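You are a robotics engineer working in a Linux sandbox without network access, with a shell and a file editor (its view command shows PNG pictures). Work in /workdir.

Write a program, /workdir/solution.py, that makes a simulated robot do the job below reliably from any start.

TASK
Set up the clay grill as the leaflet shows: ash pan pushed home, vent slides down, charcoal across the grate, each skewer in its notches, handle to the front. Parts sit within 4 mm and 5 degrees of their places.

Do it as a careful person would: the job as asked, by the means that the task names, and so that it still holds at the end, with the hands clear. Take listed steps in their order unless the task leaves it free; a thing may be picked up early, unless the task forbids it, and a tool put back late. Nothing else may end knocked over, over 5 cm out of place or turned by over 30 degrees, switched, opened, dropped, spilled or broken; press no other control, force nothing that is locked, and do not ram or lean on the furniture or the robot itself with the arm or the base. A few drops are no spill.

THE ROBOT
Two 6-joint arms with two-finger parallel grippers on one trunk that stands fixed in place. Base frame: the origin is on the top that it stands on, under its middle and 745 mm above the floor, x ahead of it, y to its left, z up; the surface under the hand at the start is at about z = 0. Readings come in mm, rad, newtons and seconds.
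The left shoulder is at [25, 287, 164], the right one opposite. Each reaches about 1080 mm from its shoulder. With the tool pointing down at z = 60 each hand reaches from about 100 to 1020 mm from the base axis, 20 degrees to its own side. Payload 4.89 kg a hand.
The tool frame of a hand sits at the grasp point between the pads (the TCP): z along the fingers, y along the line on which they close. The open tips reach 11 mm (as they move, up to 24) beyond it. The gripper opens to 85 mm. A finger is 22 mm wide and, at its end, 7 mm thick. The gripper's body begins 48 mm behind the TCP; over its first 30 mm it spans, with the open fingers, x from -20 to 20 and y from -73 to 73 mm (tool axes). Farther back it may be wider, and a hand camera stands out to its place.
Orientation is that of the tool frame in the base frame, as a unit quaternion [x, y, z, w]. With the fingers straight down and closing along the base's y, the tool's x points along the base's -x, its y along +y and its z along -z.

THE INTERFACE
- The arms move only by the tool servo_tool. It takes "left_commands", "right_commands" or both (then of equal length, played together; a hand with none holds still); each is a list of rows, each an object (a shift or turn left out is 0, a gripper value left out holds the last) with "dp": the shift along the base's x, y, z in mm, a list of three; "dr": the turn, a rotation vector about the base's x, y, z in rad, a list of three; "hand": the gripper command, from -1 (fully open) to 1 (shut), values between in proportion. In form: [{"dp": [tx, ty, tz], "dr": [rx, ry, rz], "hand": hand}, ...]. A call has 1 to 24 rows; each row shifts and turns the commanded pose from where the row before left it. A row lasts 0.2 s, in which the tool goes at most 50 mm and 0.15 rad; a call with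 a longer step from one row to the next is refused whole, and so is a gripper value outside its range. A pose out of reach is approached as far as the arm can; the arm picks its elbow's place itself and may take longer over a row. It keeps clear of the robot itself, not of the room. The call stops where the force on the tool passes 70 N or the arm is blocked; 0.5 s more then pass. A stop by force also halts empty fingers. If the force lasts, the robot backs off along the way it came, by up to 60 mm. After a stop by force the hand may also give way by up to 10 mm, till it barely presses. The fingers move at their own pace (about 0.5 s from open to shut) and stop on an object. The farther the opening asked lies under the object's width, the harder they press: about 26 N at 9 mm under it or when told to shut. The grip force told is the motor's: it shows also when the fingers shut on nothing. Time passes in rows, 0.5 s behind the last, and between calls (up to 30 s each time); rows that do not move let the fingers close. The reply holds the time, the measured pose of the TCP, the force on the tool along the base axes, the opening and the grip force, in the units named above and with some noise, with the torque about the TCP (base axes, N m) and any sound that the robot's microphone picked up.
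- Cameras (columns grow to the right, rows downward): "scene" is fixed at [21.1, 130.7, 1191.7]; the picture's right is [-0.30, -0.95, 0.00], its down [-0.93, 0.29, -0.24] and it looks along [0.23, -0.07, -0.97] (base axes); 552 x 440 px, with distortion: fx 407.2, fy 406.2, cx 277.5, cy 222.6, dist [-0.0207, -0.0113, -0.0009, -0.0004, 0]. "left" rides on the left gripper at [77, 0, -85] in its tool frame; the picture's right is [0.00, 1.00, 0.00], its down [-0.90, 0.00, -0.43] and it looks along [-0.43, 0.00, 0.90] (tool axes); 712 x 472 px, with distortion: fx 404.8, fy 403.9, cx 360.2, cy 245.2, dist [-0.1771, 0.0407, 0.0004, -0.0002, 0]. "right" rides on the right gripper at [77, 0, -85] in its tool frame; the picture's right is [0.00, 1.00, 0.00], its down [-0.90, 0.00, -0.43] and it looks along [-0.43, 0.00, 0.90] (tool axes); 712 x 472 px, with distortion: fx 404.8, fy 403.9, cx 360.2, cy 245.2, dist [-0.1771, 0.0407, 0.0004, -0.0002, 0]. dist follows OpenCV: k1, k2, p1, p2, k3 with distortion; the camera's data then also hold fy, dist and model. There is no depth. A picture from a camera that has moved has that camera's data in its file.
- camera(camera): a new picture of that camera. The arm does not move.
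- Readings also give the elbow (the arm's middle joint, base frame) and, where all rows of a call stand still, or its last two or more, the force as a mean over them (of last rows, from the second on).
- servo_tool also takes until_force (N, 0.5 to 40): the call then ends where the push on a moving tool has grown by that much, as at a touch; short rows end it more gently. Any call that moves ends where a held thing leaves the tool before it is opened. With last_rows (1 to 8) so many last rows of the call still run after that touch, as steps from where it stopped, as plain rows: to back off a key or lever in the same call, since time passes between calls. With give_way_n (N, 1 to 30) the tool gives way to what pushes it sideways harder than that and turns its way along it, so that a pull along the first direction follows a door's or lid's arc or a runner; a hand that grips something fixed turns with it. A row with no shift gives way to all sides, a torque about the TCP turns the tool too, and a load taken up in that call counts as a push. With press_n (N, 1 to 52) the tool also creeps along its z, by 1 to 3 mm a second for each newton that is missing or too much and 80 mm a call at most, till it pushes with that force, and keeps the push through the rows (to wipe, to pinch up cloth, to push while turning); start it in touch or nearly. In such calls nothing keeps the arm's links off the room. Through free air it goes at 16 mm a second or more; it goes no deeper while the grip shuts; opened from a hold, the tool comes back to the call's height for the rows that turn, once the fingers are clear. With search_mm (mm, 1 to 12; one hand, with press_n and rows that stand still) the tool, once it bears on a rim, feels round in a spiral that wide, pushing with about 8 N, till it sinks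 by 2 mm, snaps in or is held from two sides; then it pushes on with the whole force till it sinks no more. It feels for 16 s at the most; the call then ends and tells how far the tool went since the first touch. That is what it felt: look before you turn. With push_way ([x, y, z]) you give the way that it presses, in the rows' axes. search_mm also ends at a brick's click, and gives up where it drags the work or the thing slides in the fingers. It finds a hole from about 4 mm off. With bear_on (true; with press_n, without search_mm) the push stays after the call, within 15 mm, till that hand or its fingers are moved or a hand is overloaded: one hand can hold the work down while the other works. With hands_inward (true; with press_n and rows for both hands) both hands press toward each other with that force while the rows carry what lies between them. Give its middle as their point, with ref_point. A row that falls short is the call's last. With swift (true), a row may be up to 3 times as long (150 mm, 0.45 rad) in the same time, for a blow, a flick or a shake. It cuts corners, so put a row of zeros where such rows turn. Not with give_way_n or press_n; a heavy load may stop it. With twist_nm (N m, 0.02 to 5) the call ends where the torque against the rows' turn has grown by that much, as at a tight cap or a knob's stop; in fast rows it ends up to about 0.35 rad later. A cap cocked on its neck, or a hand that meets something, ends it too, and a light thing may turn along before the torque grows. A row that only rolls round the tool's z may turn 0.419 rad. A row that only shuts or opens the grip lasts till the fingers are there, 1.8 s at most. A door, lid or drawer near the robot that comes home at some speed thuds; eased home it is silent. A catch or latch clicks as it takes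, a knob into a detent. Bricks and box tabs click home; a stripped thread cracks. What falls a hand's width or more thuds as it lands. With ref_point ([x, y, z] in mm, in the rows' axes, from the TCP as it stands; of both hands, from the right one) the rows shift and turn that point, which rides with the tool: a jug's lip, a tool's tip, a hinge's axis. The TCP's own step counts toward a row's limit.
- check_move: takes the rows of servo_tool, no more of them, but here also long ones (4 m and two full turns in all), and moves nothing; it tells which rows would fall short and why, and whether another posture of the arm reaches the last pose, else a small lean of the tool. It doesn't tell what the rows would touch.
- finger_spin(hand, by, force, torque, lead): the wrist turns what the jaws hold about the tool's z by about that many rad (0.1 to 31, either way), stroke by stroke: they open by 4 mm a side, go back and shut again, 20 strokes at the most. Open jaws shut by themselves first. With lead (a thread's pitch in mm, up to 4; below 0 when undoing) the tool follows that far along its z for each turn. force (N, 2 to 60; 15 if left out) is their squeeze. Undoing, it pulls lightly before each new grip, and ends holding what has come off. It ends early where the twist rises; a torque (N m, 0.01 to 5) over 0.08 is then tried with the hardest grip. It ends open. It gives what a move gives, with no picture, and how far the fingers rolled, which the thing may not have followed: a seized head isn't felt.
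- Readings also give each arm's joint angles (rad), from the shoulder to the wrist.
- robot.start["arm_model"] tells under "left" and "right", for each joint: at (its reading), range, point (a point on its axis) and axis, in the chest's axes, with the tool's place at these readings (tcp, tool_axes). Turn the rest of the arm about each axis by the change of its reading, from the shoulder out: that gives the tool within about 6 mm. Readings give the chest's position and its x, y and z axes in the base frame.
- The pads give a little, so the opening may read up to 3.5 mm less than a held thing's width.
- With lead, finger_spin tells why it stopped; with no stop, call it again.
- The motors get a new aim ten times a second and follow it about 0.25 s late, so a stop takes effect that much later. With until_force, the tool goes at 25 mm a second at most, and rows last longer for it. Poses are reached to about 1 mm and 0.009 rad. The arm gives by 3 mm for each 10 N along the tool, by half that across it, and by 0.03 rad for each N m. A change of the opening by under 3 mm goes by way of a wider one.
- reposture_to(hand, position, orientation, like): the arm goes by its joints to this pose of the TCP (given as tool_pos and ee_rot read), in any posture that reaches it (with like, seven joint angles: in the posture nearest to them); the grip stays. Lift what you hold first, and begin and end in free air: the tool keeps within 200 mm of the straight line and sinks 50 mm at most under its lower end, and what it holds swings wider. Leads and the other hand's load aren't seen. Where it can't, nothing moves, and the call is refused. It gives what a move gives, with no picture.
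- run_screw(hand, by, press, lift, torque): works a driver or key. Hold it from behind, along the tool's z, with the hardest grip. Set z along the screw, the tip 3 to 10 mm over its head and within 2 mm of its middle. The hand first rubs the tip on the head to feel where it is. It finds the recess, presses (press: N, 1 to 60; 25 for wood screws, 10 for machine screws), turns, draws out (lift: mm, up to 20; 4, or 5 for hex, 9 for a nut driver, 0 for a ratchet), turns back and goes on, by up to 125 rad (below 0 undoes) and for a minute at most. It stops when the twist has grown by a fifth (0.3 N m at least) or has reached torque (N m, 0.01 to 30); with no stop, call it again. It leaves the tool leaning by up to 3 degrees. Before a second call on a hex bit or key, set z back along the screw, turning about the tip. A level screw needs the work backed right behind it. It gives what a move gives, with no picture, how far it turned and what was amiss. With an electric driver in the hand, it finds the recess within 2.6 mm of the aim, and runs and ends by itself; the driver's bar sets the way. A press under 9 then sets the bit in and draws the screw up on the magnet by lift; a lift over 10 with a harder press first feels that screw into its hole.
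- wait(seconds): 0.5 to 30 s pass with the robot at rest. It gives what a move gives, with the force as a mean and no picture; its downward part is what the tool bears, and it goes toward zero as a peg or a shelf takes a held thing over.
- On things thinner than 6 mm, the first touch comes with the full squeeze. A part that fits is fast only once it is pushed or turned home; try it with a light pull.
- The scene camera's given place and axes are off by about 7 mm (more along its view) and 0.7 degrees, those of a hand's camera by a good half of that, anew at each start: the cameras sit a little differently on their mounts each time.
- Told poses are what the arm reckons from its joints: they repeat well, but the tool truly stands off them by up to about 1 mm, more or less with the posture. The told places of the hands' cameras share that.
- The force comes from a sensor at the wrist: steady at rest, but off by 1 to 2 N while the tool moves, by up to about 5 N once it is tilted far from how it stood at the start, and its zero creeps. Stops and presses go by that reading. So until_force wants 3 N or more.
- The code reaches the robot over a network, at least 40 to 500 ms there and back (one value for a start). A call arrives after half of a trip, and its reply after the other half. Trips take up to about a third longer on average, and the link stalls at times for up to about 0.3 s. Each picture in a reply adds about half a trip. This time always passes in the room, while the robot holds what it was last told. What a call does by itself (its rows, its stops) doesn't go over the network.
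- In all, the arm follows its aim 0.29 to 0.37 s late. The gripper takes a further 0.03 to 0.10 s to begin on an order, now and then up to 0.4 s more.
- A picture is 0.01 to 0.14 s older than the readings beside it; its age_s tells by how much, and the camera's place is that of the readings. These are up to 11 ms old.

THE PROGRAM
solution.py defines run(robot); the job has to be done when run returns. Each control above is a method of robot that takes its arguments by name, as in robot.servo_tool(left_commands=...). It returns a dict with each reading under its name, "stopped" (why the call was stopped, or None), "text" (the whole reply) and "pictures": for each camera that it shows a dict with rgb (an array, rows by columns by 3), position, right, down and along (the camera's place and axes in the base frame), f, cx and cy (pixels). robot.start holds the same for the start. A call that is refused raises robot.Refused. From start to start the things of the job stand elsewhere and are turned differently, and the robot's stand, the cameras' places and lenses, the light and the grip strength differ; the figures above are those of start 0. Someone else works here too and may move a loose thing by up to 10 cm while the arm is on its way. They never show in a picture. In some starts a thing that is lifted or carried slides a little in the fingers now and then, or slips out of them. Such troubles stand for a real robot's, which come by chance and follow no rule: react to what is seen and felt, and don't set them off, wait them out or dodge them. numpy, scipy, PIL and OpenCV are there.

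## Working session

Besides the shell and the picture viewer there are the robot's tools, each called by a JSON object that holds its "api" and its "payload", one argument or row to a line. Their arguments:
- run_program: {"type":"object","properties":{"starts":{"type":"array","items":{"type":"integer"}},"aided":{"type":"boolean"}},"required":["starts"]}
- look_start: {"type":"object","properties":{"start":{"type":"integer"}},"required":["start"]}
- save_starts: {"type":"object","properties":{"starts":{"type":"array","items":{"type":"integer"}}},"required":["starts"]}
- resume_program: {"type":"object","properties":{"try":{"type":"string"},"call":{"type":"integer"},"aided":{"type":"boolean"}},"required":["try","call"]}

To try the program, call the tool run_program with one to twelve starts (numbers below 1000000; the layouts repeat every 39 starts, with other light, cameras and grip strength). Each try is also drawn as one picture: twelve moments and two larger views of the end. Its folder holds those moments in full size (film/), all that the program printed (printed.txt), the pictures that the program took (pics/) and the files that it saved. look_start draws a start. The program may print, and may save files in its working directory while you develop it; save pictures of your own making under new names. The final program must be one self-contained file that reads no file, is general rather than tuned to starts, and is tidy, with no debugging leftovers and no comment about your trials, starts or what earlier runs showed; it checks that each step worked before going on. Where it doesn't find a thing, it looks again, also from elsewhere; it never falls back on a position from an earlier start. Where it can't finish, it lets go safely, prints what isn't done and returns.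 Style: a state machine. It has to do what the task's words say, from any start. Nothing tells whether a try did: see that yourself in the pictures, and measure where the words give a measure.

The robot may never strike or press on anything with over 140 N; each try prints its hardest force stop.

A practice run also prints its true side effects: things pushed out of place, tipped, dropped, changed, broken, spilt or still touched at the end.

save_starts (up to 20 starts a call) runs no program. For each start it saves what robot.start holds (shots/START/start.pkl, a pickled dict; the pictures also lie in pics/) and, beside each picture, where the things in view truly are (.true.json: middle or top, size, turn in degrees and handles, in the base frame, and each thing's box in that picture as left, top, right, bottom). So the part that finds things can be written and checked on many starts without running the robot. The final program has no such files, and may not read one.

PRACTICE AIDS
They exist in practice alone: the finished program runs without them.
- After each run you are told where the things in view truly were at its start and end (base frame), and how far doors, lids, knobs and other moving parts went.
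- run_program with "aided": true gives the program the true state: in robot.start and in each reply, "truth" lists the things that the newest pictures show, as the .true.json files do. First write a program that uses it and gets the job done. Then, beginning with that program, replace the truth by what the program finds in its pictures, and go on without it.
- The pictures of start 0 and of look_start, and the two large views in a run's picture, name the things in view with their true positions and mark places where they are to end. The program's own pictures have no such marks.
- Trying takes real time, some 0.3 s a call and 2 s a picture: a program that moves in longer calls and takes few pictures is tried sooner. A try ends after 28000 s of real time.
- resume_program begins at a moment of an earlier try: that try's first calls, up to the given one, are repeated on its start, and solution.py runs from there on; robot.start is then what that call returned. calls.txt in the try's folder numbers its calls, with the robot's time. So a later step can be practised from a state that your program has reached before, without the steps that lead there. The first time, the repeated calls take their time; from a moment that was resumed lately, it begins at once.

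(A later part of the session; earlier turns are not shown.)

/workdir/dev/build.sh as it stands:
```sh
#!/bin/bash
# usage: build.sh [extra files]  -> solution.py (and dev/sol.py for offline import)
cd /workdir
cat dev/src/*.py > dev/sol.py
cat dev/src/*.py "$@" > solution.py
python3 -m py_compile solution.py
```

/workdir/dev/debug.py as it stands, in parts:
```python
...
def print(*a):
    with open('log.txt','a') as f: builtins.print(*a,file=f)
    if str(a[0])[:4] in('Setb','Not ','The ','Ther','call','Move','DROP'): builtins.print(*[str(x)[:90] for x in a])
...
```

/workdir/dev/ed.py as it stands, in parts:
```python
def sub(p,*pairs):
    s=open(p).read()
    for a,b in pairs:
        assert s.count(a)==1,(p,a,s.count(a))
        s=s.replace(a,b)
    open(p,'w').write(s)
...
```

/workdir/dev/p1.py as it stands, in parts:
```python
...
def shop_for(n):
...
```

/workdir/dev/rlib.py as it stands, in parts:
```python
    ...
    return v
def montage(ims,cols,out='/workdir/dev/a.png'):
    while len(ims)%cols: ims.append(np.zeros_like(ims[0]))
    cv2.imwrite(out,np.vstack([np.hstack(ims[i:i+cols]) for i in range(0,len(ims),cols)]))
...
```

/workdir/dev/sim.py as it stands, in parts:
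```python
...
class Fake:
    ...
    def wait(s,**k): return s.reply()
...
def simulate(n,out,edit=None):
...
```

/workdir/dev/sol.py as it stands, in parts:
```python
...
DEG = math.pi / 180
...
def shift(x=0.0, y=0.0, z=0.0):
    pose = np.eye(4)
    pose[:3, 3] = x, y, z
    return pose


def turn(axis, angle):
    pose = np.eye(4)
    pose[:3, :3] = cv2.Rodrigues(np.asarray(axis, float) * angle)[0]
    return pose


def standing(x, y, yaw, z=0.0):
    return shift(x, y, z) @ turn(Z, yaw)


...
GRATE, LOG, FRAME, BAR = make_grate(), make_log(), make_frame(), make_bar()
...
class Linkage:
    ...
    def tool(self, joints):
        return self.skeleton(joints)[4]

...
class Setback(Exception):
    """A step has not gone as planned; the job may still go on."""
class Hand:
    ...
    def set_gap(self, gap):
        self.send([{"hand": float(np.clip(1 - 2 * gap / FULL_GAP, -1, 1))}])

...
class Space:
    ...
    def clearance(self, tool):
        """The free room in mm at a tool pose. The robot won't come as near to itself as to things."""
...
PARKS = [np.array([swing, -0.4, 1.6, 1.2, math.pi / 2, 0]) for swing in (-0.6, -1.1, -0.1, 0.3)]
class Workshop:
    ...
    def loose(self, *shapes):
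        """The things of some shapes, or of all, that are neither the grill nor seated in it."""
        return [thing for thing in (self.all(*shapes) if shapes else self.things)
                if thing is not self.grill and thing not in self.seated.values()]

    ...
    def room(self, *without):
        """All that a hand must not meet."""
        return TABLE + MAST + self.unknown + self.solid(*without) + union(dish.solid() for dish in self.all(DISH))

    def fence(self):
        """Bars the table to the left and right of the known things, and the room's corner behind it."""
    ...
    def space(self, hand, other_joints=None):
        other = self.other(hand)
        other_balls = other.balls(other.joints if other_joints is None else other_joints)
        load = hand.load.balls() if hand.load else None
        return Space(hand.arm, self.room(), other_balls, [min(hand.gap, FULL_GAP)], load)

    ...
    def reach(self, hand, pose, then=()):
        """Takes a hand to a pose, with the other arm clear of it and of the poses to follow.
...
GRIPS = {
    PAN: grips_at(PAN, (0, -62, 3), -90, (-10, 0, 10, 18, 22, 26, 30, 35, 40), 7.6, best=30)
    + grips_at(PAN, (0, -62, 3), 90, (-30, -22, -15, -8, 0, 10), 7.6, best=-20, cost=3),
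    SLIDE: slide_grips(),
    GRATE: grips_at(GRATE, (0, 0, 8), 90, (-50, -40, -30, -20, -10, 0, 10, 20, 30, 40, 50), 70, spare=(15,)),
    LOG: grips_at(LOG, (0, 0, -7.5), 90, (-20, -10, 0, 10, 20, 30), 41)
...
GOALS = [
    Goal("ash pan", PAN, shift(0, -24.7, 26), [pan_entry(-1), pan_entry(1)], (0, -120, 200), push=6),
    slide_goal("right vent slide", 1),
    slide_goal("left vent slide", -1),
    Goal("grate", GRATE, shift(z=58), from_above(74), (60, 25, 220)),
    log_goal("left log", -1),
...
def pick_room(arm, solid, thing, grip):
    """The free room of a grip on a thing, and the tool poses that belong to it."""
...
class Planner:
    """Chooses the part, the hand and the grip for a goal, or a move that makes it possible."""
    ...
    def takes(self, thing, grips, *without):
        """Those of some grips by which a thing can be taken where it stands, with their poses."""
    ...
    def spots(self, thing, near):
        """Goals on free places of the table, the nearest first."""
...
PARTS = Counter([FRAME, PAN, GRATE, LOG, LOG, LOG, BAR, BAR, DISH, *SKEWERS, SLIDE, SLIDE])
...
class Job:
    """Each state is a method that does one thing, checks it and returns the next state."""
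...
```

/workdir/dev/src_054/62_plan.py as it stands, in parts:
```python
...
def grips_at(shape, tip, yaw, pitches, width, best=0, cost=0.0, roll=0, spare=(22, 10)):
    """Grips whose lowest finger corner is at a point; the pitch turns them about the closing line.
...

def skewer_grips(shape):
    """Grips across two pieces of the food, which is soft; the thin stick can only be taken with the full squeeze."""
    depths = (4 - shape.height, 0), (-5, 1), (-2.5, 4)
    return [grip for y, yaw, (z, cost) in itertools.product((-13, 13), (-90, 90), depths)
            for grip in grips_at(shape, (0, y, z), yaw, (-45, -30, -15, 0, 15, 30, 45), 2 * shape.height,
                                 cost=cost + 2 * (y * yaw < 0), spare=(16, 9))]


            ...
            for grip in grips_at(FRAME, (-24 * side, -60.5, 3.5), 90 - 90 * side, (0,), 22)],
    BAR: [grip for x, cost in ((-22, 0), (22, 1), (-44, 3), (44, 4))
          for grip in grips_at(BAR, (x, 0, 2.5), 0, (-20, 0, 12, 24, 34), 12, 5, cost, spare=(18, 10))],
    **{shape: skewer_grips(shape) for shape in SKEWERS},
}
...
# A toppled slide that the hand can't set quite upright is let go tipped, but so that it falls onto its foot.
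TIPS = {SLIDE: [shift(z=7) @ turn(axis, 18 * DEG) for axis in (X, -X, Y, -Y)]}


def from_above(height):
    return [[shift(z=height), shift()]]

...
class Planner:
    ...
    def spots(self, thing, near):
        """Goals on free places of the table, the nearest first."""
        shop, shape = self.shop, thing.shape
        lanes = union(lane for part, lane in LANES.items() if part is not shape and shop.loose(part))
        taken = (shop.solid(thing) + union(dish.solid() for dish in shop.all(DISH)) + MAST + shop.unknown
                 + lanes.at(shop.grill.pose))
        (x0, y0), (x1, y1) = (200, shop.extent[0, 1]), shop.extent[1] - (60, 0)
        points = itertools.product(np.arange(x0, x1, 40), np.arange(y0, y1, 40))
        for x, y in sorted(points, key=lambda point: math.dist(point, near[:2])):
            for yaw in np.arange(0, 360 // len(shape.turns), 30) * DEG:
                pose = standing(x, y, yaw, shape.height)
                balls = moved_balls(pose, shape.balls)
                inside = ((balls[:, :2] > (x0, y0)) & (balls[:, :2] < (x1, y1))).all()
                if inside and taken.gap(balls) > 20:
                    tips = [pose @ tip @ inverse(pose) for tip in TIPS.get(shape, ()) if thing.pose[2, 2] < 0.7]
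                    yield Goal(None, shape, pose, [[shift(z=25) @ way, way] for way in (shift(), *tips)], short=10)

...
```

```bash
cd /workdir/dev; cat > /tmp/e.py <<'E'
import sys;sys.path.insert(0,'/workdir/dev')
from ed import *
sub('src/62_plan.py',
('''def skewer_grips(shape):''','''def bar_grips():
    """Grips from above and, for a bar that has fallen on its side, across it and on the ends of a tooth."""
    grips = []
    for x, cost in ((-22, 0), (22, 1), (-44, 3), (44, 4)):
        grips += grips_at(BAR, (x, 0, 2.5), 0, (-20, 0, 12, 24, 34), 12, 5, cost, spare=(18, 10))
    for side in (-1, 1):
        grips += grips_at(BAR, (-22, 3.5 * side, 8), 0, (0, 20), 16, cost=6, roll=90 * side, spare=(14,))
        grips += grips_at(BAR, (33 * side, 10.6, 8.3), -90, (-22, -30, -38, -45), 52.6, cost=12, spare=(6,))
    return grips


def skewer_grips(shape):'''),
('''    BAR: [grip for x, cost in ((-22, 0), (22, 1), (-44, 3), (44, 4))
          for grip in grips_at(BAR, (x, 0, 2.5), 0, (-20, 0, 12, 24, 34), 12, 5, cost, spare=(18, 10))],
''','''    BAR: bar_grips(),
'''),
('''            for yaw in np.arange(0, 360 // len(shape.turns), 30) * DEG:
                pose = standing(x, y, yaw, shape.height)
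''','''            for yaw, lie in itertools.product(np.arange(0, 360 // len(shape.turns), 30) * DEG, lies):
                pose = standing(x, y, yaw, shape.height) @ lie
'''),
('''        shop, shape = self.shop, thing.shape
        lanes =''','''        shop, shape, toppled = self.shop, thing.shape, thing.pose[2, 2] < 0.7
        lies = [shift(), *(LIES.get(shape, ()) if toppled else ())]
        lanes ='''),
('for tip in TIPS.get(shape, ()) if thing.pose[2, 2] < 0.7]','for tip in TIPS.get(shape, ()) if toppled]'),
('''for axis in (X, -X, Y, -Y)]}
''','''for axis in (X, -X, Y, -Y)]}

# A toppled bar whose teeth can't be reached is first laid elsewhere, still on its side.
LIES = {BAR: [shift(z=6) @ turn(X, side * math.pi / 2) for side in (-1, 1)]}
'''))
E
python3 /tmp/e.py; ./build.sh dev/debug.py; sed -n 1,60p rlib.py; cat sim.py | head -60
```

```text
from vlib import *
SH={s.name:s for s in NAMES.values()}
def rview(run,n):
    f=glob.glob(f'/workdir/runs/{run}/v{n:03}.pkl')[0];d=pickle.load(open(f,'rb'))
    pic=dict(d['pic']);pic['rgb']=cv2.imdecode(pic['rgb'],1)
    v=View(pic,d['tool'][:3,3],Placed(None,d['mount']),d['gap'],Solid(*d['arms']));v.d=d;v.hand=d['hand'];v.n=n
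    v.things=[Placed(SH[a],b,c) for a,b,c in d['things']]
    v.truth=[Placed(NAMES[t['name']],true_pose(t)) for t in d['truth'] if t['name'] in NAMES]
    return v
def montage(ims,cols,out='/workdir/dev/a.png'):
    while len(ims)%cols: ims.append(np.zeros_like(ims[0]))
    cv2.imwrite(out,np.vstack([np.hstack(ims[i:i+cols]) for i in range(0,len(ims),cols)]))
if __name__=='__main__':
    run=sys.argv[1];mode=sys.argv[2];ns=list(map(int,sys.argv[3:]));ims=[]
    for n in ns:
        v=rview(run,n);im=overlay(v,[t for t in {'t':v.truth,'b':v.things,'n':[]}[mode] if t.shape is not LEAFLET],1.0 if len(ns)<7 else 0.7)
        cv2.putText(im,f"{n} {v.d['state']} {v.hand}",(5,20),0,0.6,(0,255,255),2);ims.append(im)
    montage(ims,1 if len(ns)==1 else 2 if len(ns)<7 else 3)
def survey_views(run,upto=14):
    V=[rview(run,n) for n in range(1,upto+1)];M={}
    for n in range(upto+1,60):
        d=pickle.load(open(f'/workdir/runs/{run}/v{n:03}.pkl','rb'));M.setdefault(d['hand'],Placed(None,d['mount']))
        if len(M)==2: break
    for v in V: v.mount=M.get(v.hand,v.mount)
    return V
"""planning-level simulation: python3 sim.py [-v] N.."""
import sol
from p1 import *
class Fake:
    class Refused(Exception): pass
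    def __init__(s,start):
        s.start=start;s.K={h:Linkage(start,h) for h in('left','right')};s.rows=0
        s.P={h:Hand(s,h).pose for h in s.K};s.gap={h:85.0 for h in s.K};s.J={h:joint_angles(start,h) for h in s.K}
    def reply(s,stop=None):
        r={'stopped':stop,'text':''}
        for h in s.K:
            r[h+'_tool_pos']=s.P[h][:3,3];r[h+'_ee_rot']=Rotation.from_matrix(s.P[h][:3,:3]).as_quat();r[h+'_finger_gap']=s.gap[h]
            r[h+'_joint angles']=np.insert(s.J[h],2,0);r[h+'_wrist_force']=[0,0,0];r[h+'_grasp_force']=20
        return r
    def wait(s,**k): return s.reply()
    def check_move(s,**k): return s.reply()
    def servo_tool(s,left_commands=None,right_commands=None,**k):
        h='left' if left_commands else 'right'
        for row in left_commands or right_commands:
            s.rows+=1
            if 'hand' in row:
                g=42.5*(1-row['hand']);s.gap[h]=g if g>0.5 or not s.job.plan else s.job.plan.grip.width
            if 'dp' in row:
                P=turn(row['dr'],1)@s.P[h];P[:3,3]=s.P[h][:3,3]+row['dp'];J=s.K[h].solve(P)
                if J is None or s.K[h].slack(J)<-0.05 or np.abs(J-s.J[h]).max()>0.9: return s.reply('fell short (sim)')
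                s.P[h]=P;s.J[h]=J
        return s.reply()
def desc(p):
    z=p.grip.tool[:3,2]
    return f'{p.hand.name[0]}{round(math.degrees(math.acos(-z[2])))}/{p.cost:.0f}'
def simulate(n,out,edit=None):
    shop0=shop_for(n);r=Fake(shop0.robot.start);job=Job(r);r.job=job;shop=job.shop
    shop.things=shop0.things;shop.grill,shop.leaflet=shop0.grill,shop0.leaflet;shop.fence()
    if edit: edit(shop)
    sol.locate=sol.refit=sol.support=lambda *a:Support(1.0,100);sol.calibrate_by_grill=lambda *a:1.0
    Workshop.look=lambda s,h:type('V',(),dict(mount=h.mount))()
    sol.print=lambda *a:out.append('<'+' '.join(map(str,a))+'>')
    Job.recheck=lambda *a:None
    job.survey();job.calibrate();job.surveyed=True
    for s,k in job.missing().items():
        PARTS[s]-=k
        for g in [g for g in GOALS if g.shape is s][-k:]: shop.seated[g.name]=Placed(s,shop.grill.pose@g.place)
    if not hasattr(Job,'_choose'): Job._choose=Job.choose
    def choose(j):
        r=Job._choose(j);p=j.plan
        if r==j.make_room: out.append(f'push{j.planner.push_needed()}')
        if r==j.approach: out.append(p.goal.name.split()[-1][:3]+':'+desc(p) if p.goal.name else f'[{p.thing.shape.name.split()[-1]} {desc(p)} ->{p.goal.place[:2,3].round()}]')
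        return r
    Job.choose=choose
    job.survey=job.choose
    job.run();return job
if __name__=='__main__':
  P0=PARTS.copy()
  for n in map(int,sys.argv[1:]):
    out=[];t0=time.time();PARTS.clear();PARTS.update(P0);job=simulate(n,out)
    print(n,round(time.time()-t0),job.robot.rows,' '.join(out).replace('<The grill is set up.>','OK'),flush=True)
```

```bash
cd /workdir/dev; cat > sb.py <<'E'
from sim import *
print(len(GRIPS[BAR]),[round(math.degrees(math.acos(-g.tool[2,2]))) for g in GRIPS[BAR] if g.width>50])
P0=PARTS.copy();G0=list(GOALS)
for n in map(int,sys.argv[1:]):
  for which in (0,1):
    for side in(-1,1):
        def edit(shop):
            for g in G0[:8]:
                t=shop.loose(g.shape)[0];t.pose=shop.grill.pose@g.place;shop.seated[g.name]=t
            bars=sorted(shop.loose(BAR),key=lambda t:t.pose[1,3])
            if which: t=bars[0];t.pose=shop.grill.pose@G0[8].place;shop.seated[G0[8].name]=t
            b=bars[which];b.pose=b.pose@shift(z=6)@turn(X,side*math.pi/2);out.append(f'{b.pose[:2,3].round()} teeth {b.pose[:2,2].round(1)}')
        GOALS[:]=G0[:10]
        out=[];t0=time.time();PARTS.clear();PARTS.update(P0);Job.review=lambda j:j.finish
        job=simulate(n,out,edit)
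        print(n,round(time.time()-t0),' '.join(out).replace('<The grill is set up.>','OK'),flush=True)
E
export OMP_NUM_THREADS=1 OPENBLAS_NUM_THREADS=1; (timeout 500 python3 sb.py 29 1 3 > sb0.txt 2>&1 &  timeout 500 python3 sb.py 6 8 10 > sb1.txt 2>&1; wait); cat sb0.txt sb1.txt | cut -c1-220
```

```text
104 [22, 22, 30, 30, 38, 38, 45, 45, 22, 22, 30, 30, 38, 38, 45, 45]
29 3 [ 666. -385.] teeth [1.  0.3] bar:r0/4 bar:r38/19 OK
29 14 [ 666. -385.] teeth [-1.  -0.3] bar:r0/4 [bar r90/28 ->[ 640. -375.]] bar:r30/18 OK
29 2 [551. 143.] teeth [-1.  0.] bar:r30/18 OK
29 9 [551. 143.] teeth [ 1. -0.] [bar l90/28 ->[440. 145.]] bar:l30/18 OK
1 4 [ 672. -141.] teeth [-0.7 -0.7] bar:l0/4 bar:l30/18 OK
1 17 [ 672. -141.] teeth [0.7 0.7] bar:l0/4 [bar l90/28 ->[ 600. -130.]] bar:r30/18 OK
1 3 [566. 341.] teeth [ 1. -0.] <There is no way to bring the front bar to its place.> <Not done: front bar>
1 1 [566. 341.] teeth [-1.  0.] bar:l45/20 OK
Traceback (most recent call last):
  File "/workdir/dev/sb.py", line 15, in <module>
    job=simulate(n,out,edit)
  File "/workdir/dev/sim.py", line 34, in simulate
    if edit: edit(shop)
             ~~~~^^^^^^
  File "/workdir/dev/sb.py", line 9, in edit
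    t=shop.loose(g.shape)[0];t.pose=shop.grill.pose@g.place;shop.seated[g.name]=t
      ~~~~~~~~~~~~~~~~~~~^^^
IndexError: list index out of range
104 [22, 22, 30, 30, 38, 38, 45, 45, 22, 22, 30, 30, 38, 38, 45, 45]
Traceback (most recent call last):
  File "/workdir/dev/sb.py", line 15, in <module>
    job=simulate(n,out,edit)
  File "/workdir/dev/sim.py", line 34, in simulate
    if edit: edit(shop)
             ~~~~^^^^^^
  File "/workdir/dev/sb.py", line 9, in edit
    t=shop.loose(g.shape)[0];t.pose=shop.grill.pose@g.place;shop.seated[g.name]=t
      ~~~~~~~~~~~~~~~~~~~^^^
IndexError: list index out of range
```

```bash
cd /workdir/dev; sed -i 's/                t=shop.loose(g.shape)\[0\];t.pose/                if not shop.loose(g.shape): shop.things.append(Placed(g.shape,np.eye(4)))\n                t=shop.loose(g.shape)[0];t.pose/' sb.py; cat > sb2.py <<'E'
from sim import *
G0=list(GOALS)
shop=shop_for(1);shop.fence();pl=Planner(shop)
for g in G0[:8]:
    t=shop.loose(g.shape)[0];t.pose=shop.grill.pose@g.place;shop.seated[g.name]=t
bars=sorted(shop.loose(BAR),key=lambda t:t.pose[1,3]);t=bars[0];t.pose=shop.grill.pose@G0[8].place;shop.seated[G0[8].name]=t
b=bars[1];print([(round(c,1),h.name,g.width) for c,h,g,_ in pl.takes(b,pl.grips(BAR))])
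b.pose=b.pose@shift(z=6)@turn(X,-math.pi/2);print(b.pose.round(2))
T=list(pl.takes(b,pl.grips(BAR)));print([(round(c,1),h.name,g.width) for c,h,g,_ in T])
for c,h,g in pl.grips(BAR):
    if g.width==16: print(h.name,(b.pose@g.tool)[:3,2].round(1),pick_room(h.arm,shop.room(b),b,g)[0])
E
export OMP_NUM_THREADS=1 OPENBLAS_NUM_THREADS=1; python3 sb2.py
```

```text
[(np.float64(4.4), 'left', 12), (np.float64(6.4), 'left', 12), (np.float64(2.6), 'left', 12), (np.float64(2.3), 'left', 12), (np.float64(4.3), 'left', 12), (np.float64(4.3), 'left', 12), (np.float64(2.7), 'left', 12), (np.float64(2.6), 'left', 12), (np.float64(4.6), 'left', 12), (np.float64(4.6), 'left', 12), (np.float64(3.8), 'left', 12), (np.float64(5.8), 'left', 12), (np.float64(4.9), 'left', 12), (np.float64(6.8), 'left', 12), (np.float64(5.4), 'left', 12), (np.float64(5.4), 'left', 12), (np.float64(7.4), 'left', 12), (np.float64(7.4), 'left', 12), (np.float64(3.3), 'left', 12), (np.float64(3.6), 'left', 12), (np.float64(5.3), 'left', 12), (np.float64(5.3), 'left', 12), (np.float64(3.6), 'left', 12), (np.float64(3.7), 'left', 12), (np.float64(5.6), 'left', 12), (np.float64(5.6), 'left', 12), (np.float64(4.8), 'left', 12), (np.float64(6.8), 'left', 12), (np.float64(5.8), 'left', 12), (np.float64(7.8), 'left', 12), (np.float64(5.9), 'left', 12), (np.float64(5.3), 'left', 12), (np.float64(7.3), 'left', 12), (np.float64(7.3), 'left', 12), (np.float64(5.9), 'left', 12), (np.float64(5.6), 'left', 12), (np.float64(7.6), 'left', 12), (np.float64(7.6), 'left', 12), (np.float64(7.1), 'left', 12), (np.float64(6.8), 'left', 12), (np.float64(8.8), 'left', 12), (np.float64(8.8), 'left', 12), (np.float64(8.1), 'left', 12), (np.float64(9.8), 'left', 12), (np.float64(8.4), 'left', 12), (np.float64(8.7), 'left', 12), (np.float64(10.4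), 'left', 12), (np.float64(10.4), 'left', 12), (np.float64(6.3), 'left', 12), (np.float64(6.9), 'left', 12), (np.float64(8.3), 'left', 12), (np.float64(8.3), 'left', 12), (np.float64(6.6), 'left', 12), (np.float64(8.6), 'left', 12), (np.float64(7.8), 'left', 12), (np.float64(9.8), 'left', 12), (np.float64(11.2), 'left', 12), (np.float64(13.2), 'left', 12), (np.float64(15.2), 'left', 52.6), (np.float64(16.0), 'left', 52.6), (np.float64(16.8), 'left', 52.6), (np.float64(17.5), 'left', 52.6), (np.float64(15.2), 'left', 52.6), (np.float64(16.0), 'left', 52.6), (np.float64(16.8), 'left', 52.6), (np.float64(17.5), 'left', 52.6), (np.float64(4.4), 'right', 12), (np.float64(6.4), 'right', 12), (np.float64(2.3), 'right', 12), (np.float64(4.3), 'right', 12), (np.float64(2.7), 'right', 12), (np.float64(4.6), 'right', 12), (np.float64(3.8), 'right', 12), (np.float64(5.8), 'right', 12), (np.float64(5.4), 'right', 12), (np.float64(7.4), 'right', 12), (np.float64(3.3), 'right', 12), (np.float64(5.3), 'right', 12), (np.float64(3.6), 'right', 12), (np.float64(5.6), 'right', 12), (np.float64(4.8), 'right', 12), (np.float64(6.8), 'right', 12), (np.float64(5.3), 'right', 12), (np.float64(7.3), 'right', 12), (np.float64(5.9), 'right', 12), (np.float64(7.6), 'right', 12), (np.float64(7.1), 'right', 12), (np.float64(8.8), 'right', 12), (np.float64(8.7), 'right', 12), (np.float64(10.4), 'right', 12), (np.float64(6.3), 'right', 12), (np.float64(8.3), 'right', 12), (np.float64(6.6), 'right', 12), (np.float64(8.6), 'right', 12), (np.float64(7.8), 'right', 12), (np.float64(9.8), 'right', 12), (np.float64(11.2), 'right', 12), (np.float64(13.2), 'right', 12), (np.float64(15.2), 'right', 52.6), (np.float64(16.0), 'right', 52.6), (np.float64(19.9), 'right', 52.6), (np.float64(15.2), 'right', 52.6), (np.float64(16.0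), 'right', 52.6), (np.float64(16.8), 'right', 52.6), (np.float64(22.5), 'right', 52.6)]
[[ -0.02   0.     1.   566.  ]
 [ -1.    -0.    -0.02 341.  ]
 [  0.    -1.     0.     6.  ]
 [  0.     0.     0.     1.  ]]
[]
left [-0. -0.  1.] -435.224534452781
left [ 0.  0. -1.] -0.6258939165261621
left [0.  0.3 0.9] -418.3126127905884
left [-0.  -0.3 -0.9] -0.29981094334911074
left [-0. -0. -1.] -1.8671631983798234
left [-0.  0.  1.] -427.37606628001333
left [ 0.   0.3 -0.9] -1.3135116946173282
left [-0.  -0.3  0.9] -478.9779492571783
right [-0. -0.  1.] -inf
right [ 0.  0. -1.] -0.6258939165261621
right [0.  0.3 0.9] -inf
right [-0.  -0.3 -0.9] -inf
right [-0. -0. -1.] -inf
right [-0.  0.  1.] -inf
right [ 0.   0.3 -0.9] -1.3135116946173282
right [-0.  -0.3  0.9] -inf
```

```bash
cd /workdir/dev; sed -i 's/roll=90 \* side, spare=(14,))/roll=90 * side, spare=(14, 7))/' src/62_plan.py; ./build.sh dev/debug.py; export OMP_NUM_THREADS=1 OPENBLAS_NUM_THREADS=1; (timeout 560 python3 sb.py 1 3 4 5 0 12 > sb0.txt 2>&1 &  timeout 560 python3 sb.py 6 8 10 19 22 25 > sb1.txt 2>&1; wait); cat sb0.txt sb1.txt | cut -c1-170
```

```text
112 [22, 22, 30, 30, 38, 38, 45, 45, 22, 22, 30, 30, 38, 38, 45, 45]
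1 4 [ 672. -141.] teeth [-0.7 -0.7] bar:l0/4 bar:l30/18 OK
1 17 [ 672. -141.] teeth [0.7 0.7] bar:l0/4 [bar l90/28 ->[ 600. -170.]] bar:r30/18 OK
1 15 [566. 341.] teeth [ 1. -0.] [bar l90/32 ->[440. 390.]] bar:l30/18 OK
1 1 [566. 341.] teeth [-1.  0.] bar:l45/20 OK
3 12 [ 670. -415.] teeth [ 0.8 -0.6] bar:r0/4 [bar r90/27 ->[ 600. -413.]] bar:r30/18 OK
3 11 [ 670. -415.] teeth [-0.8  0.6] bar:r0/4 [bar r90/28 ->[ 640. -373.]] bar:r30/18 OK
3 12 [522. 151.] teeth [1. 0.] [bar l90/27 ->[440. 147.]] bar:l30/18 OK
3 1 [522. 151.] teeth [-1. -0.] bar:r30/18 OK
4 4 [ 606. -159.] teeth [0.9 0.4] bar:l0/4 bar:r45/20 OK
4 4 [ 606. -159.] teeth [-0.9 -0.4] bar:l0/4 bar:r38/19 OK
4 15 [557. 330.] teeth [1. 0.] [bar l90/28 ->[440. 385.]] bar:l30/18 OK
4 1 [557. 330.] teeth [-1. -0.] bar:l45/22 OK
5 4 [ 610. -131.] teeth [ 1. -0.] bar:l0/4 bar:r38/20 OK
5 21 [ 610. -131.] teeth [-1.  0.] bar:l0/4 [bar l90/28 ->[ 600. -153.]] bar:r30/18 OK
5 17 [557. 330.] teeth [1. 0.] [bar l90/28 ->[440. 407.]] bar:l30/18 OK
5 17 [557. 330.] teeth [-1. -0.] [bar l90/27 ->[440. 367.]] bar:l30/18 OK
0 14 [ 615. -309.] teeth [ 1.  -0.3] bar:l0/4 [bar r90/27 ->[ 600. -289.]] bar:r30/18 OK
0 3 [ 615. -309.] teeth [-1.   0.3] bar:l0/4 bar:r38/19 OK
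0 14 [518. 331.] teeth [ 1. -0.] [bar l90/28 ->[400. 351.]] bar:l30/18 OK
0 2 [518. 331.] teeth [-1.  0.] bar:r45/26 OK
12 3 [ 615. -206.] teeth [-1.   0.2] bar:l0/4 bar:r38/19 OK
12 14 [ 615. -206.] teeth [ 1.  -0.2] bar:l0/4 [bar l90/27 ->[ 600. -251.]] bar:r30/18 OK
12 16 [543. 349.] teeth [ 1.  -0.1] [bar l90/28 ->[400. 309.]] bar:l30/18 OK
12 2 [543. 349.] teeth [-1.   0.1] bar:r45/23 OK
112 [22, 22, 30, 30, 38, 38, 45, 45, 22, 22, 30, 30, 38, 38, 45, 45]
6 20 [ 557. -200.] teeth [-1.  -0.2] bar:l0/4 [bar l90/27 ->[ 600. -259.]] bar:r30/18 OK
6 4 [ 557. -200.] teeth [1.  0.2] bar:l0/4 bar:r30/18 OK
6 13 [480. 285.] teeth [ 1.  -0.2] [bar l90/27 ->[400. 261.]] bar:l30/18 OK
6 2 [480. 285.] teeth [-1.   0.2] bar:r45/25 OK
8 5 [ 645. -237.] teeth [-1.  -0.2] bar:l0/4 bar:r45/20 OK
8 4 [ 645. -237.] teeth [1.  0.2] bar:l0/4 bar:r45/20 OK
8 14 [563. 326.] teeth [1. 0.] [bar l90/28 ->[440. 371.]] bar:l30/18 OK
8 14 [563. 326.] teeth [-1. -0.] [bar l90/27 ->[480. 371.]] bar:l30/18 OK
10 4 [ 655. -338.] teeth [0.9 0.5] bar:l0/4 bar:r38/19 OK
10 3 [ 655. -338.] teeth [-0.9 -0.5] bar:l0/4 bar:r38/19 OK
10 15 [553. 322.] teeth [ 1.  -0.2] [bar l90/28 ->[440. 278.]] bar:l30/18 OK
10 1 [553. 322.] teeth [-1.   0.2] bar:l45/20 OK
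19 15 [ 664. -206.] teeth [ 0.9 -0.3] bar:l0/4 [bar l90/27 ->[ 600. -240.]] bar:r30/18 OK
19 3 [ 664. -206.] teeth [-0.9  0.3] bar:l0/4 bar:r38/19 OK
19 14 [565. 369.] teeth [ 1.  -0.1] [bar l90/27 ->[440. 400.]] bar:l30/18 OK
19 1 [565. 369.] teeth [-1.   0.1] bar:l45/20 OK
22 4 [ 698. -184.] teeth [-1.  0.] bar:l0/4 bar:r38/19 OK
22 14 [ 698. -184.] teeth [ 1. -0.] bar:l0/4 [bar l90/27 ->[ 560. -166.]] bar:r30/18 OK
22 18 [503. 370.] teeth [1. 0.] [bar l90/32 ->[360. 434.]] bar:l30/18 OK
22 17 [503. 370.] teeth [-1. -0.] [bar l90/27 ->[400. 394.]] bar:l30/18 OK
25 3 [ 653. -276.] teeth [0.6 0.8] bar:l0/4 bar:r30/18 OK
25 3 [ 653. -276.] teeth [-0.6 -0.8] bar:l0/4 bar:r30/18 OK
25 15 [563. 338.] teeth [1.  0.1] [bar l90/28 ->[440. 309.]] bar:l30/18 OK
25 2 [563. 338.] teeth [-1.  -0.1] bar:r30/24 OK
```

```bash
cd /workdir/dev; cat > sidebar.py <<'E'


del GOALS[10:]
del GOALS[:7]
Job.review=lambda job:job.finish
_done=set();_carry=Job.carry
def _carry2(job):
    _,thing,hand,grip,goal,_=job.plan;shop=job.shop
    if thing.shape is BAR and goal.name and goal.name not in _done:
        _done.add(goal.name);R=np.random.default_rng(int(abs(hand.pose[0,3])*100))
        for spot in job.planner.spots(thing,hand.pose[:3,3]):
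            for s in R.permutation([-1,1]):
                P=spot.place@shift(z=26)@turn(X,s*58*DEG)@grip.tool
                if shop.space(hand,PARKS[1]).clearance(P)>3 and shop.reach(hand,P):
                    hand.set_gap(30);job.robot.wait(seconds=0.5);raise Setback('DROP')
    return _carry(job)
Job.carry=_carry2
E
./build.sh dev/debug.py dev/sidebar.py
```

```text
(no output)
```

{"api": "run_program", "payload": {
  "starts": [1,3,5,8,22,29],
  "aided": true
}}

```text
start 1: the program ran to its end; ended at 2147 s after 714 calls; force stops 0; side effects: none; picture: runs/056_start1/film.png
truly, at the start (base frame, mm): clay grill middle [467.0, 40.0, 58.0], turned -95.0 degrees; ash pan middle [300.0, 62.0, 15.0], turned -89.0 degrees; fire grate middle [272.0, 331.0, 11.0], turned -109.0 degrees; charcoal log middle [242.0, -293.0, 18.0], turned 156.0 degrees; charcoal log middle [179.0, 118.0, 18.0], turned -170.0 degrees; charcoal log middle [256.0, -444.0, 18.0], turned 36.0 degrees; vent slide middle [372.0, -150.0, 22.0], turned -76.0 degrees; vent slide middle [505.0, -157.0, 22.0], turned 116.0 degrees; rim frame middle [449.0, 367.0, 13.0], turned 91.0 degrees; notched bar middle [566.0, 341.0, 8.0], turned -91.0 degrees; notched bar middle [672.0, -141.0, 8.0], turned 136.0 degrees; dumpling skewer middle [444.0, -303.0, 18.0], turned -95.0 degrees; leek skewer middle [439.0, -354.0, 16.0], turned -95.0 degrees; meatball skewer middle [449.0, -251.0, 18.0], turned -95.0 degrees; leaflet middle [690.0, 276.0, 133.0], turned -89.0 degrees; square dish middle [446.0, -303.0, 6.0], turned -95.0 degrees
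truly, at the end (base frame, mm): clay grill middle [467.0, 40.0, 58.0], turned -95.0 degrees; ash pan middle [300.0, 62.0, 15.0], turned -89.0 degrees; fire grate middle [270.0, 332.0, 11.0], turned -108.0 degrees; charcoal log middle [242.0, -293.0, 18.0], turned 156.0 degrees; charcoal log middle [179.0, 118.0, 18.0], turned -170.0 degrees; charcoal log middle [256.0, -444.0, 18.0], turned 36.0 degrees; vent slide middle [372.0, -150.0, 22.0], turned -76.0 degrees; vent slide middle [505.0, -157.0, 22.0], turned 116.0 degrees; rim frame middle [467.0, 39.0, 116.0], turned 85.0 degrees; notched bar middle [361.0, 431.0, 6.0], turned -108.0 degrees; notched bar middle [521.0, 34.0, 127.0], turned 85.0 degrees; dumpling skewer middle [444.0, -303.0, 18.0], turned -95.0 degrees; leek skewer middle [439.0, -354.0, 16.0], turned -95.0 degrees; meatball skewer middle [449.0, -251.0, 18.0], turned -95.0 degrees
Setback: DROP
Setback: the notched bar is not where it was seen
Setback: the notched bar is not where it was seen
Setback: the fingers read 0.0 mm on the notched bar
Setback: the notched bar is not where it was seen
Setback: the notched bar is not where it was seen
Setback: the notched bar is not where it was seen
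Setback: the notched bar is not where it was seen
Setback: the fingers read 0.0 mm on the notched bar
Setback: the notched bar is not where it was seen
Setback: the notched bar is not where it was seen
Setback: the fingers read 0.0 mm on the notched bar
Setback: the fingers read 0.0 mm on the notched bar
Setback: the fingers read 0.0 mm on the notched bar
Setback: the notched bar is not where it was seen
Setback: the fingers read 0.0 mm on the notched bar
Setback: the fingers read 0.0 mm on the notched bar
Setback: the notched bar is not where it was seen
Setback: the notched bar is not where it was seen
Setback: the notched bar is not where it was seen
Setback: the fingers read 0.0 mm on the notched bar
Setback: the fingers read 0.0 mm on the notched bar
Setback: the fingers read 0.0 mm on the notched bar
Setback: the fingers read 0.0 mm on the notched bar
Setback: the fingers read 0.0 mm on the notched bar
Setback: the fingers read 0.0 mm on the notched bar
There is no way to bring the front bar to its place.
Not done: front bar
calls 714 pics 205 time 2147.0 cpu 1118.665798513

start 3: the program ran to its end; ended at 1877 s after 670 calls; force stops 0; side effects: none; picture: runs/056_start3/film.png
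truly, at the start (base frame, mm): clay grill middle [445.0, -158.0, 58.0], turned -87.0 degrees; ash pan middle [236.0, -131.0, 15.0], turned 17.0 degrees; fire grate middle [179.0, 98.0, 11.0], turned -111.0 degrees; charcoal log middle [264.0, -442.0, 18.0], turned 14.0 degrees; charcoal log middle [217.0, -331.0, 18.0], turned -41.0 degrees; vent slide middle [315.0, -283.0, 22.0], turned -85.0 degrees; vent slide middle [485.0, -360.0, 22.0], turned 108.0 degrees; rim frame middle [368.0, 167.0, 13.0], turned -87.0 degrees; notched bar middle [522.0, 151.0, 8.0], turned -88.0 degrees; notched bar middle [670.0, -415.0, 8.0], turned -128.0 degrees; dumpling skewer middle [428.0, -547.0, 18.0], turned -72.0 degrees; leek skewer middle [444.0, -596.0, 16.0], turned -72.0 degrees; meatball skewer middle [412.0, -497.0, 18.0], turned -72.0 degrees; square dish middle [429.0, -546.0, 6.0], turned -72.0 degrees; leaflet middle [691.0, 53.0, 133.0], turned -88.0 degrees
truly, at the end (base frame, mm): clay grill middle [445.0, -158.0, 58.0], turned -87.0 degrees; ash pan middle [236.0, -131.0, 15.0], turned 17.0 degrees; fire grate middle [179.0, 98.0, 11.0], turned -111.0 degrees; charcoal log middle [264.0, -442.0, 18.0], turned 14.0 degrees; charcoal log middle [217.0, -331.0, 18.0], turned -41.0 degrees; charcoal log middle [179.0, -551.0, 18.0], turned -178.0 degrees; vent slide middle [315.0, -283.0, 22.0], turned -85.0 degrees; vent slide middle [463.0, -368.0, 22.0], turned 38.0 degrees; rim frame middle [446.0, -158.0, 116.0], turned -87.0 degrees; notched bar middle [502.0, -156.0, 127.0], turned -87.0 degrees; notched bar middle [518.0, -490.0, 6.0], turned -67.0 degrees; dumpling skewer middle [427.0, -548.0, 18.0], turned -71.0 degrees; leek skewer middle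 [443.0, -597.0, 16.0], turned -71.0 degrees; meatball skewer middle [416.0, -498.0, 18.0], turned -71.0 degrees; pine panel middle [406.0, 550.0, 78.0], turned -90.0 degrees; maple panel middle [355.0, 550.0, 78.0], turned -90.0 degrees
Setback: the notched bar is not where it was seen
Setback: DROP
Setback: the fingers read 0.0 mm on the notched bar
Setback: the fingers read 0.0 mm on the notched bar
Setback: the notched bar is not where it was seen
Setback: the fingers read 0.0 mm on the notched bar
Setback: the notched bar is not where it was seen
Setback: the fingers read 0.0 mm on the notched bar
Setback: the fingers read 0.0 mm on the notched bar
Setback: the fingers read 0.0 mm on the notched bar
Setback: the fingers read 0.0 mm on the notched bar
Setback: the notched bar is not where it was seen
Setback: the notched bar is not where it was seen
Setback: the fingers read 0.0 mm on the notched bar
Setback: the fingers read 0.0 mm on the notched bar
Setback: the fingers read 0.0 mm on the notched bar
Setback: the fingers read 0.0 mm on the notched bar
Setback: the fingers read 0.0 mm on the notched bar
Setback: the fingers read 0.0 mm on the notched bar
Setback: the fingers read 0.0 mm on the notched bar
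Setback: the fingers read 0.0 mm on the notched bar
Setback: the fingers read 0.0 mm on the notched bar
Setback: the fingers read 0.0 mm on the notched bar
Setback: the fingers read 0.0 mm on the notched bar
Setback: the fingers read 0.0 mm on the notched bar
There is no way to bring the front bar to its place.
Not done: front bar
calls 670 pics 191 time 1877.1 cpu 1119.648437685

start 5: the program ran to its end; ended at 1374 s after 514 calls; force stops 0; side effects: none; picture: runs/056_start5/film.png
truly, at the start (base frame, mm): clay grill middle [477.0, 42.0, 58.0], turned -90.0 degrees; ash pan middle [303.0, 18.0, 15.0], turned -176.0 degrees; fire grate middle [283.0, 392.0, 11.0], turned 102.0 degrees; charcoal log middle [283.0, -177.0, 18.0], turned 39.0 degrees; charcoal log middle [195.0, -290.0, 18.0], turned 112.0 degrees; charcoal log middle [277.0, -405.0, 18.0], turned 79.0 degrees; vent slide middle [387.0, -151.0, 22.0], turned -122.0 degrees; vent slide middle [550.0, -133.0, 22.0], turned 179.0 degrees; rim frame middle [444.0, 331.0, 13.0], turned -91.0 degrees; notched bar middle [557.0, 330.0, 8.0], turned -90.0 degrees; notched bar middle [610.0, -131.0, 8.0], turned -91.0 degrees; dumpling skewer middle [443.0, -330.0, 18.0], turned -85.0 degrees; leek skewer middle [447.0, -381.0, 16.0], turned -85.0 degrees; meatball skewer middle [439.0, -278.0, 18.0], turned -85.0 degrees; leaflet middle [683.0, 258.0, 133.0], turned -92.0 degrees; square dish middle [444.0, -330.0, 6.0], turned -85.0 degrees
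truly, at the end (base frame, mm): clay grill middle [477.0, 42.0, 58.0], turned -90.0 degrees; ash pan middle [303.0, 18.0, 15.0], turned -176.0 degrees; fire grate middle [283.0, 392.0, 11.0], turned 102.0 degrees; charcoal log middle [283.0, -177.0, 18.0], turned 39.0 degrees; charcoal log middle [195.0, -290.0, 18.0], turned 112.0 degrees; charcoal log middle [277.0, -405.0, 18.0], turned 79.0 degrees; vent slide middle [387.0, -151.0, 22.0], turned -122.0 degrees; vent slide middle [550.0, -133.0, 22.0], turned 179.0 degrees; rim frame middle [478.0, 43.0, 116.0], turned -90.0 degrees; notched bar middle [533.0, 42.0, 127.0], turned -90.0 degrees; notched bar middle [758.0, -377.0, 6.0], turned -124.0 degrees; dumpling skewer middle [443.0, -330.0, 18.0], turned -85.0 degrees; leek skewer middle [447.0, -381.0, 16.0], turned -85.0 degrees; meatball skewer middle [439.0, -278.0, 18.0], turned -85.0 degrees
Setback: the left hand stopped on its way: stopped in row 2 (left hand): the held thing left the to
Setback: DROP
Setback: the fingers read 0.0 mm on the notched bar
Setback: the fingers read 0.0 mm on the notched bar
Setback: the fingers read 0.0 mm on the notched bar
Setback: the fingers read 0.0 mm on the notched bar
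Setback: the fingers read 0.0 mm on the notched bar
Setback: the fingers read 0.0 mm on the notched bar
Setback: the fingers read 0.0 mm on the notched bar
Setback: the fingers read 0.0 mm on the notched bar
Setback: the notched bar is not where it was seen
Setback: the fingers read 0.0 mm on the notched bar
Setback: the fingers read 0.0 mm on the notched bar
Setback: the fingers read 0.0 mm on the notched bar
Setback: the fingers read 0.0 mm on the notched bar
Setback: the fingers read 0.0 mm on the notched bar
Setback: the fingers read 0.0 mm on the notched bar
Setback: the fingers read 0.0 mm on the notched bar
Setback: the fingers read 0.0 mm on the notched bar
Setback: the fingers read 0.0 mm on the notched bar
Setback: the notched bar lies under something
There is no way to bring the front bar to its place.
Not done: front bar
calls 514 pics 149 time 1374.0 cpu 816.591855408

start 8: the program ran to its end; ended at 352 s after 157 calls; force stops 0; side effects: none; picture: runs/056_start8/film.png
truly, at the start (base frame, mm): clay grill middle [457.0, 32.0, 58.0], turned -91.0 degrees; ash pan middle [265.0, 53.0, 15.0], turned -101.0 degrees; fire grate middle [213.0, 296.0, 11.0], turned -110.0 degrees; charcoal log middle [235.0, -151.0, 18.0], turned 58.0 degrees; charcoal log middle [201.0, -307.0, 18.0], turned -84.0 degrees; vent slide middle [337.0, -123.0, 22.0], turned -51.0 degrees; vent slide middle [417.0, -144.0, 22.0], turned -179.0 degrees; rim frame middle [442.0, 351.0, 13.0], turned -101.0 degrees; notched bar middle [563.0, 326.0, 8.0], turned -88.0 degrees; notched bar middle [645.0, -237.0, 8.0], turned 100.0 degrees; dumpling skewer middle [425.0, -305.0, 18.0], turned -91.0 degrees; leek skewer middle [424.0, -357.0, 16.0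], turned -91.0 degrees; meatball skewer middle [426.0, -253.0, 18.0], turned -91.0 degrees; square dish middle [426.0, -305.0, 6.0], turned -91.0 degrees; leaflet middle [692.0, 311.0, 133.0], turned -92.0 degrees
truly, at the end (base frame, mm): clay grill middle [457.0, 32.0, 58.0], turned -91.0 degrees; ash pan middle [265.0, 53.0, 15.0], turned -101.0 degrees; fire grate middle [213.0, 296.0, 11.0], turned -110.0 degrees; charcoal log middle [235.0, -151.0, 18.0], turned 58.0 degrees; charcoal log middle [201.0, -307.0, 18.0], turned -84.0 degrees; charcoal log middle [324.0, -470.0, 18.0], turned 19.0 degrees; vent slide middle [337.0, -123.0, 22.0], turned -51.0 degrees; vent slide middle [417.0, -144.0, 22.0], turned -179.0 degrees; rim frame middle [457.0, 32.0, 116.0], turned -92.0 degrees; notched bar middle [571.0, 321.0, 6.0], turned -91.0 degrees; notched bar middle [512.0, 30.0, 127.0], turned 89.0 degrees; dumpling skewer middle [425.0, -305.0, 18.0], turned -91.0 degrees; leek skewer middle [424.0, -357.0, 16.0], turned -91.0 degrees; meatball skewer middle [426.0, -253.0, 18.0], turned -91.0 degrees
Setback: DROP
Setback: DROP
Setback: the left hand stopped before the notched bar: stopped in row 8 (left hand): the force on t
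Setback: the notched bar lies under something
There is no way to bring the front bar to its place.
Not done: front bar
calls 157 pics 44 time 351.5 cpu 122.193189719

start 22: the program ran to its end; ended at 388 s after 177 calls; force stops 0; side effects: none; picture: runs/056_start22/film.png
truly, at the start (base frame, mm): clay grill middle [416.0, 87.0, 58.0], turned -91.0 degrees; ash pan middle [230.0, 74.0, 15.0], turned -91.0 degrees; fire grate middle [212.0, 429.0, 11.0], turned -97.0 degrees; charcoal log middle [193.0, 238.0, 18.0], turned -129.0 degrees; charcoal log middle [48.0, -207.0, 18.0], turned -175.0 degrees; charcoal log middle [126.0, -143.0, 18.0], turned 2.0 degrees; vent slide middle [258.0, -81.0, 22.0], turned 28.0 degrees; vent slide middle [445.0, -124.0, 22.0], turned -58.0 degrees; rim frame middle [384.0, 418.0, 13.0], turned -95.0 degrees; notched bar middle [503.0, 370.0, 8.0], turned -89.0 degrees; notched bar middle [698.0, -184.0, 8.0], turned 88.0 degrees; dumpling skewer middle [365.0, -264.0, 18.0], turned -88.0 degrees; leek skewer middle [370.0, -395.0, 11.0], turned 56.0 degrees; meatball skewer middle [363.0, -212.0, 18.0], turned -88.0 degrees; leaflet middle [626.0, 286.0, 133.0], turned -90.0 degrees; square dish middle [366.0, -264.0, 6.0], turned -88.0 degrees
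truly, at the end (base frame, mm): clay grill middle [416.0, 87.0, 58.0], turned -91.0 degrees; ash pan middle [230.0, 74.0, 15.0], turned -91.0 degrees; fire grate middle [212.0, 429.0, 11.0], turned -97.0 degrees; charcoal log middle [193.0, 238.0, 18.0], turned -129.0 degrees; charcoal log middle [48.0, -207.0, 18.0], turned -175.0 degrees; charcoal log middle [126.0, -143.0, 18.0], turned 2.0 degrees; vent slide middle [258.0, -81.0, 22.0], turned 28.0 degrees; vent slide middle [445.0, -124.0, 22.0], turned -58.0 degrees; rim frame middle [417.0, 86.0, 116.0], turned -91.0 degrees; notched bar middle [472.0, 86.0, 127.0], turned -91.0 degrees; notched bar middle [361.0, 88.0, 127.0], turned 89.0 degrees; dumpling skewer middle [365.0, -264.0, 18.0], turned -88.0 degrees; leek skewer middle [370.0, -395.0, 11.0], turned 56.0 degrees; meatball skewer middle [363.0, -212.0, 18.0], turned -88.0 degrees
Setback: DROP
Setback: DROP
The grill is set up.
calls 177 pics 44 time 388.3 cpu 55.372657397

start 29: the program ran to its end; ended at 1674 s after 569 calls; force stops 0; side effects: kg bar1 on the floor; picture: runs/056_start29/film.png
truly, at the start (base frame, mm): clay grill middle [480.0, -286.0, 58.0], turned -89.0 degrees; ash pan middle [273.0, -270.0, 15.0], turned -104.0 degrees; fire grate middle [256.0, -44.0, 11.0], turned -102.0 degrees; charcoal log middle [242.0, -431.0, 18.0], turned -157.0 degrees; charcoal log middle [124.0, -540.0, 18.0], turned 134.0 degrees; charcoal log middle [204.0, -678.0, 18.0], turned -89.0 degrees; vent slide middle [330.0, -447.0, 22.0], turned -60.0 degrees; vent slide middle [432.0, -477.0, 22.0], turned 117.0 degrees; rim frame middle [425.0, 62.0, 13.0], turned -91.0 degrees; notched bar middle [551.0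, 143.0, 8.0], turned 90.0 degrees; notched bar middle [666.0, -385.0, 8.0], turned -73.0 degrees; dumpling skewer middle [422.0, -609.0, 18.0], turned -85.0 degrees; leek skewer middle [438.0, -712.0, 12.0], turned -134.0 degrees; meatball skewer middle [417.0, -557.0, 18.0], turned -85.0 degrees; leaflet middle [699.0, -20.0, 133.0], turned -90.0 degrees
truly, at the end (base frame, mm): clay grill middle [480.0, -286.0, 58.0], turned -89.0 degrees; ash pan middle [273.0, -270.0, 15.0], turned -104.0 degrees; fire grate middle [256.0, -44.0, 11.0], turned -102.0 degrees; charcoal log middle [242.0, -431.0, 18.0], turned -157.0 degrees; charcoal log middle [124.0, -540.0, 18.0], turned 134.0 degrees; charcoal log middle [204.0, -678.0, 18.0], turned -89.0 degrees; vent slide middle [330.0, -447.0, 22.0], turned -60.0 degrees; vent slide middle [432.0, -477.0, 22.0], turned 117.0 degrees; rim frame middle [480.0, -286.0, 116.0], turned -89.0 degrees; notched bar middle [534.0, -284.0, 127.0], turned 91.0 degrees; dumpling skewer middle [422.0, -609.0, 18.0], turned -85.0 degrees; leek skewer middle [438.0, -712.0, 12.0], turned -134.0 degrees; meatball skewer middle [417.0, -557.0, 18.0], turned -85.0 degrees; pine panel middle [406.0, 450.0, 78.0], turned -90.0 degrees; maple panel middle [355.0, 450.0, 78.0], turned -90.0 degrees; pine panel middle [450.0, 450.0, 78.0], turned -90.0 degrees
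Setback: DROP
Setback: the fingers read 0.0 mm on the notched bar
Setback: the fingers read 0.0 mm on the notched bar
Setback: the fingers read 0.0 mm on the notched bar
Setback: the fingers read 0.0 mm on the notched bar
Setback: the fingers read 0.0 mm on the notched bar
Setback: the fingers read 0.0 mm on the notched bar
Setback: the fingers read 0.0 mm on the notched bar
Setback: the fingers read 0.0 mm on the notched bar
Setback: the fingers read 0.0 mm on the notched bar
Setback: the fingers read 0.0 mm on the notched bar
Setback: the notched bar is not where it was seen
Setback: the fingers read 0.0 mm on the notched bar
Setback: the fingers read 0.0 mm on the notched bar
Setback: the fingers read 0.0 mm on the notched bar
Setback: the fingers read 0.0 mm on the notched bar
Setback: the fingers read 0.0 mm on the notched bar
The front bar is not to be seen.
Not done: front bar
calls 569 pics 181 time 1673.9 cpu 911.034721884
```

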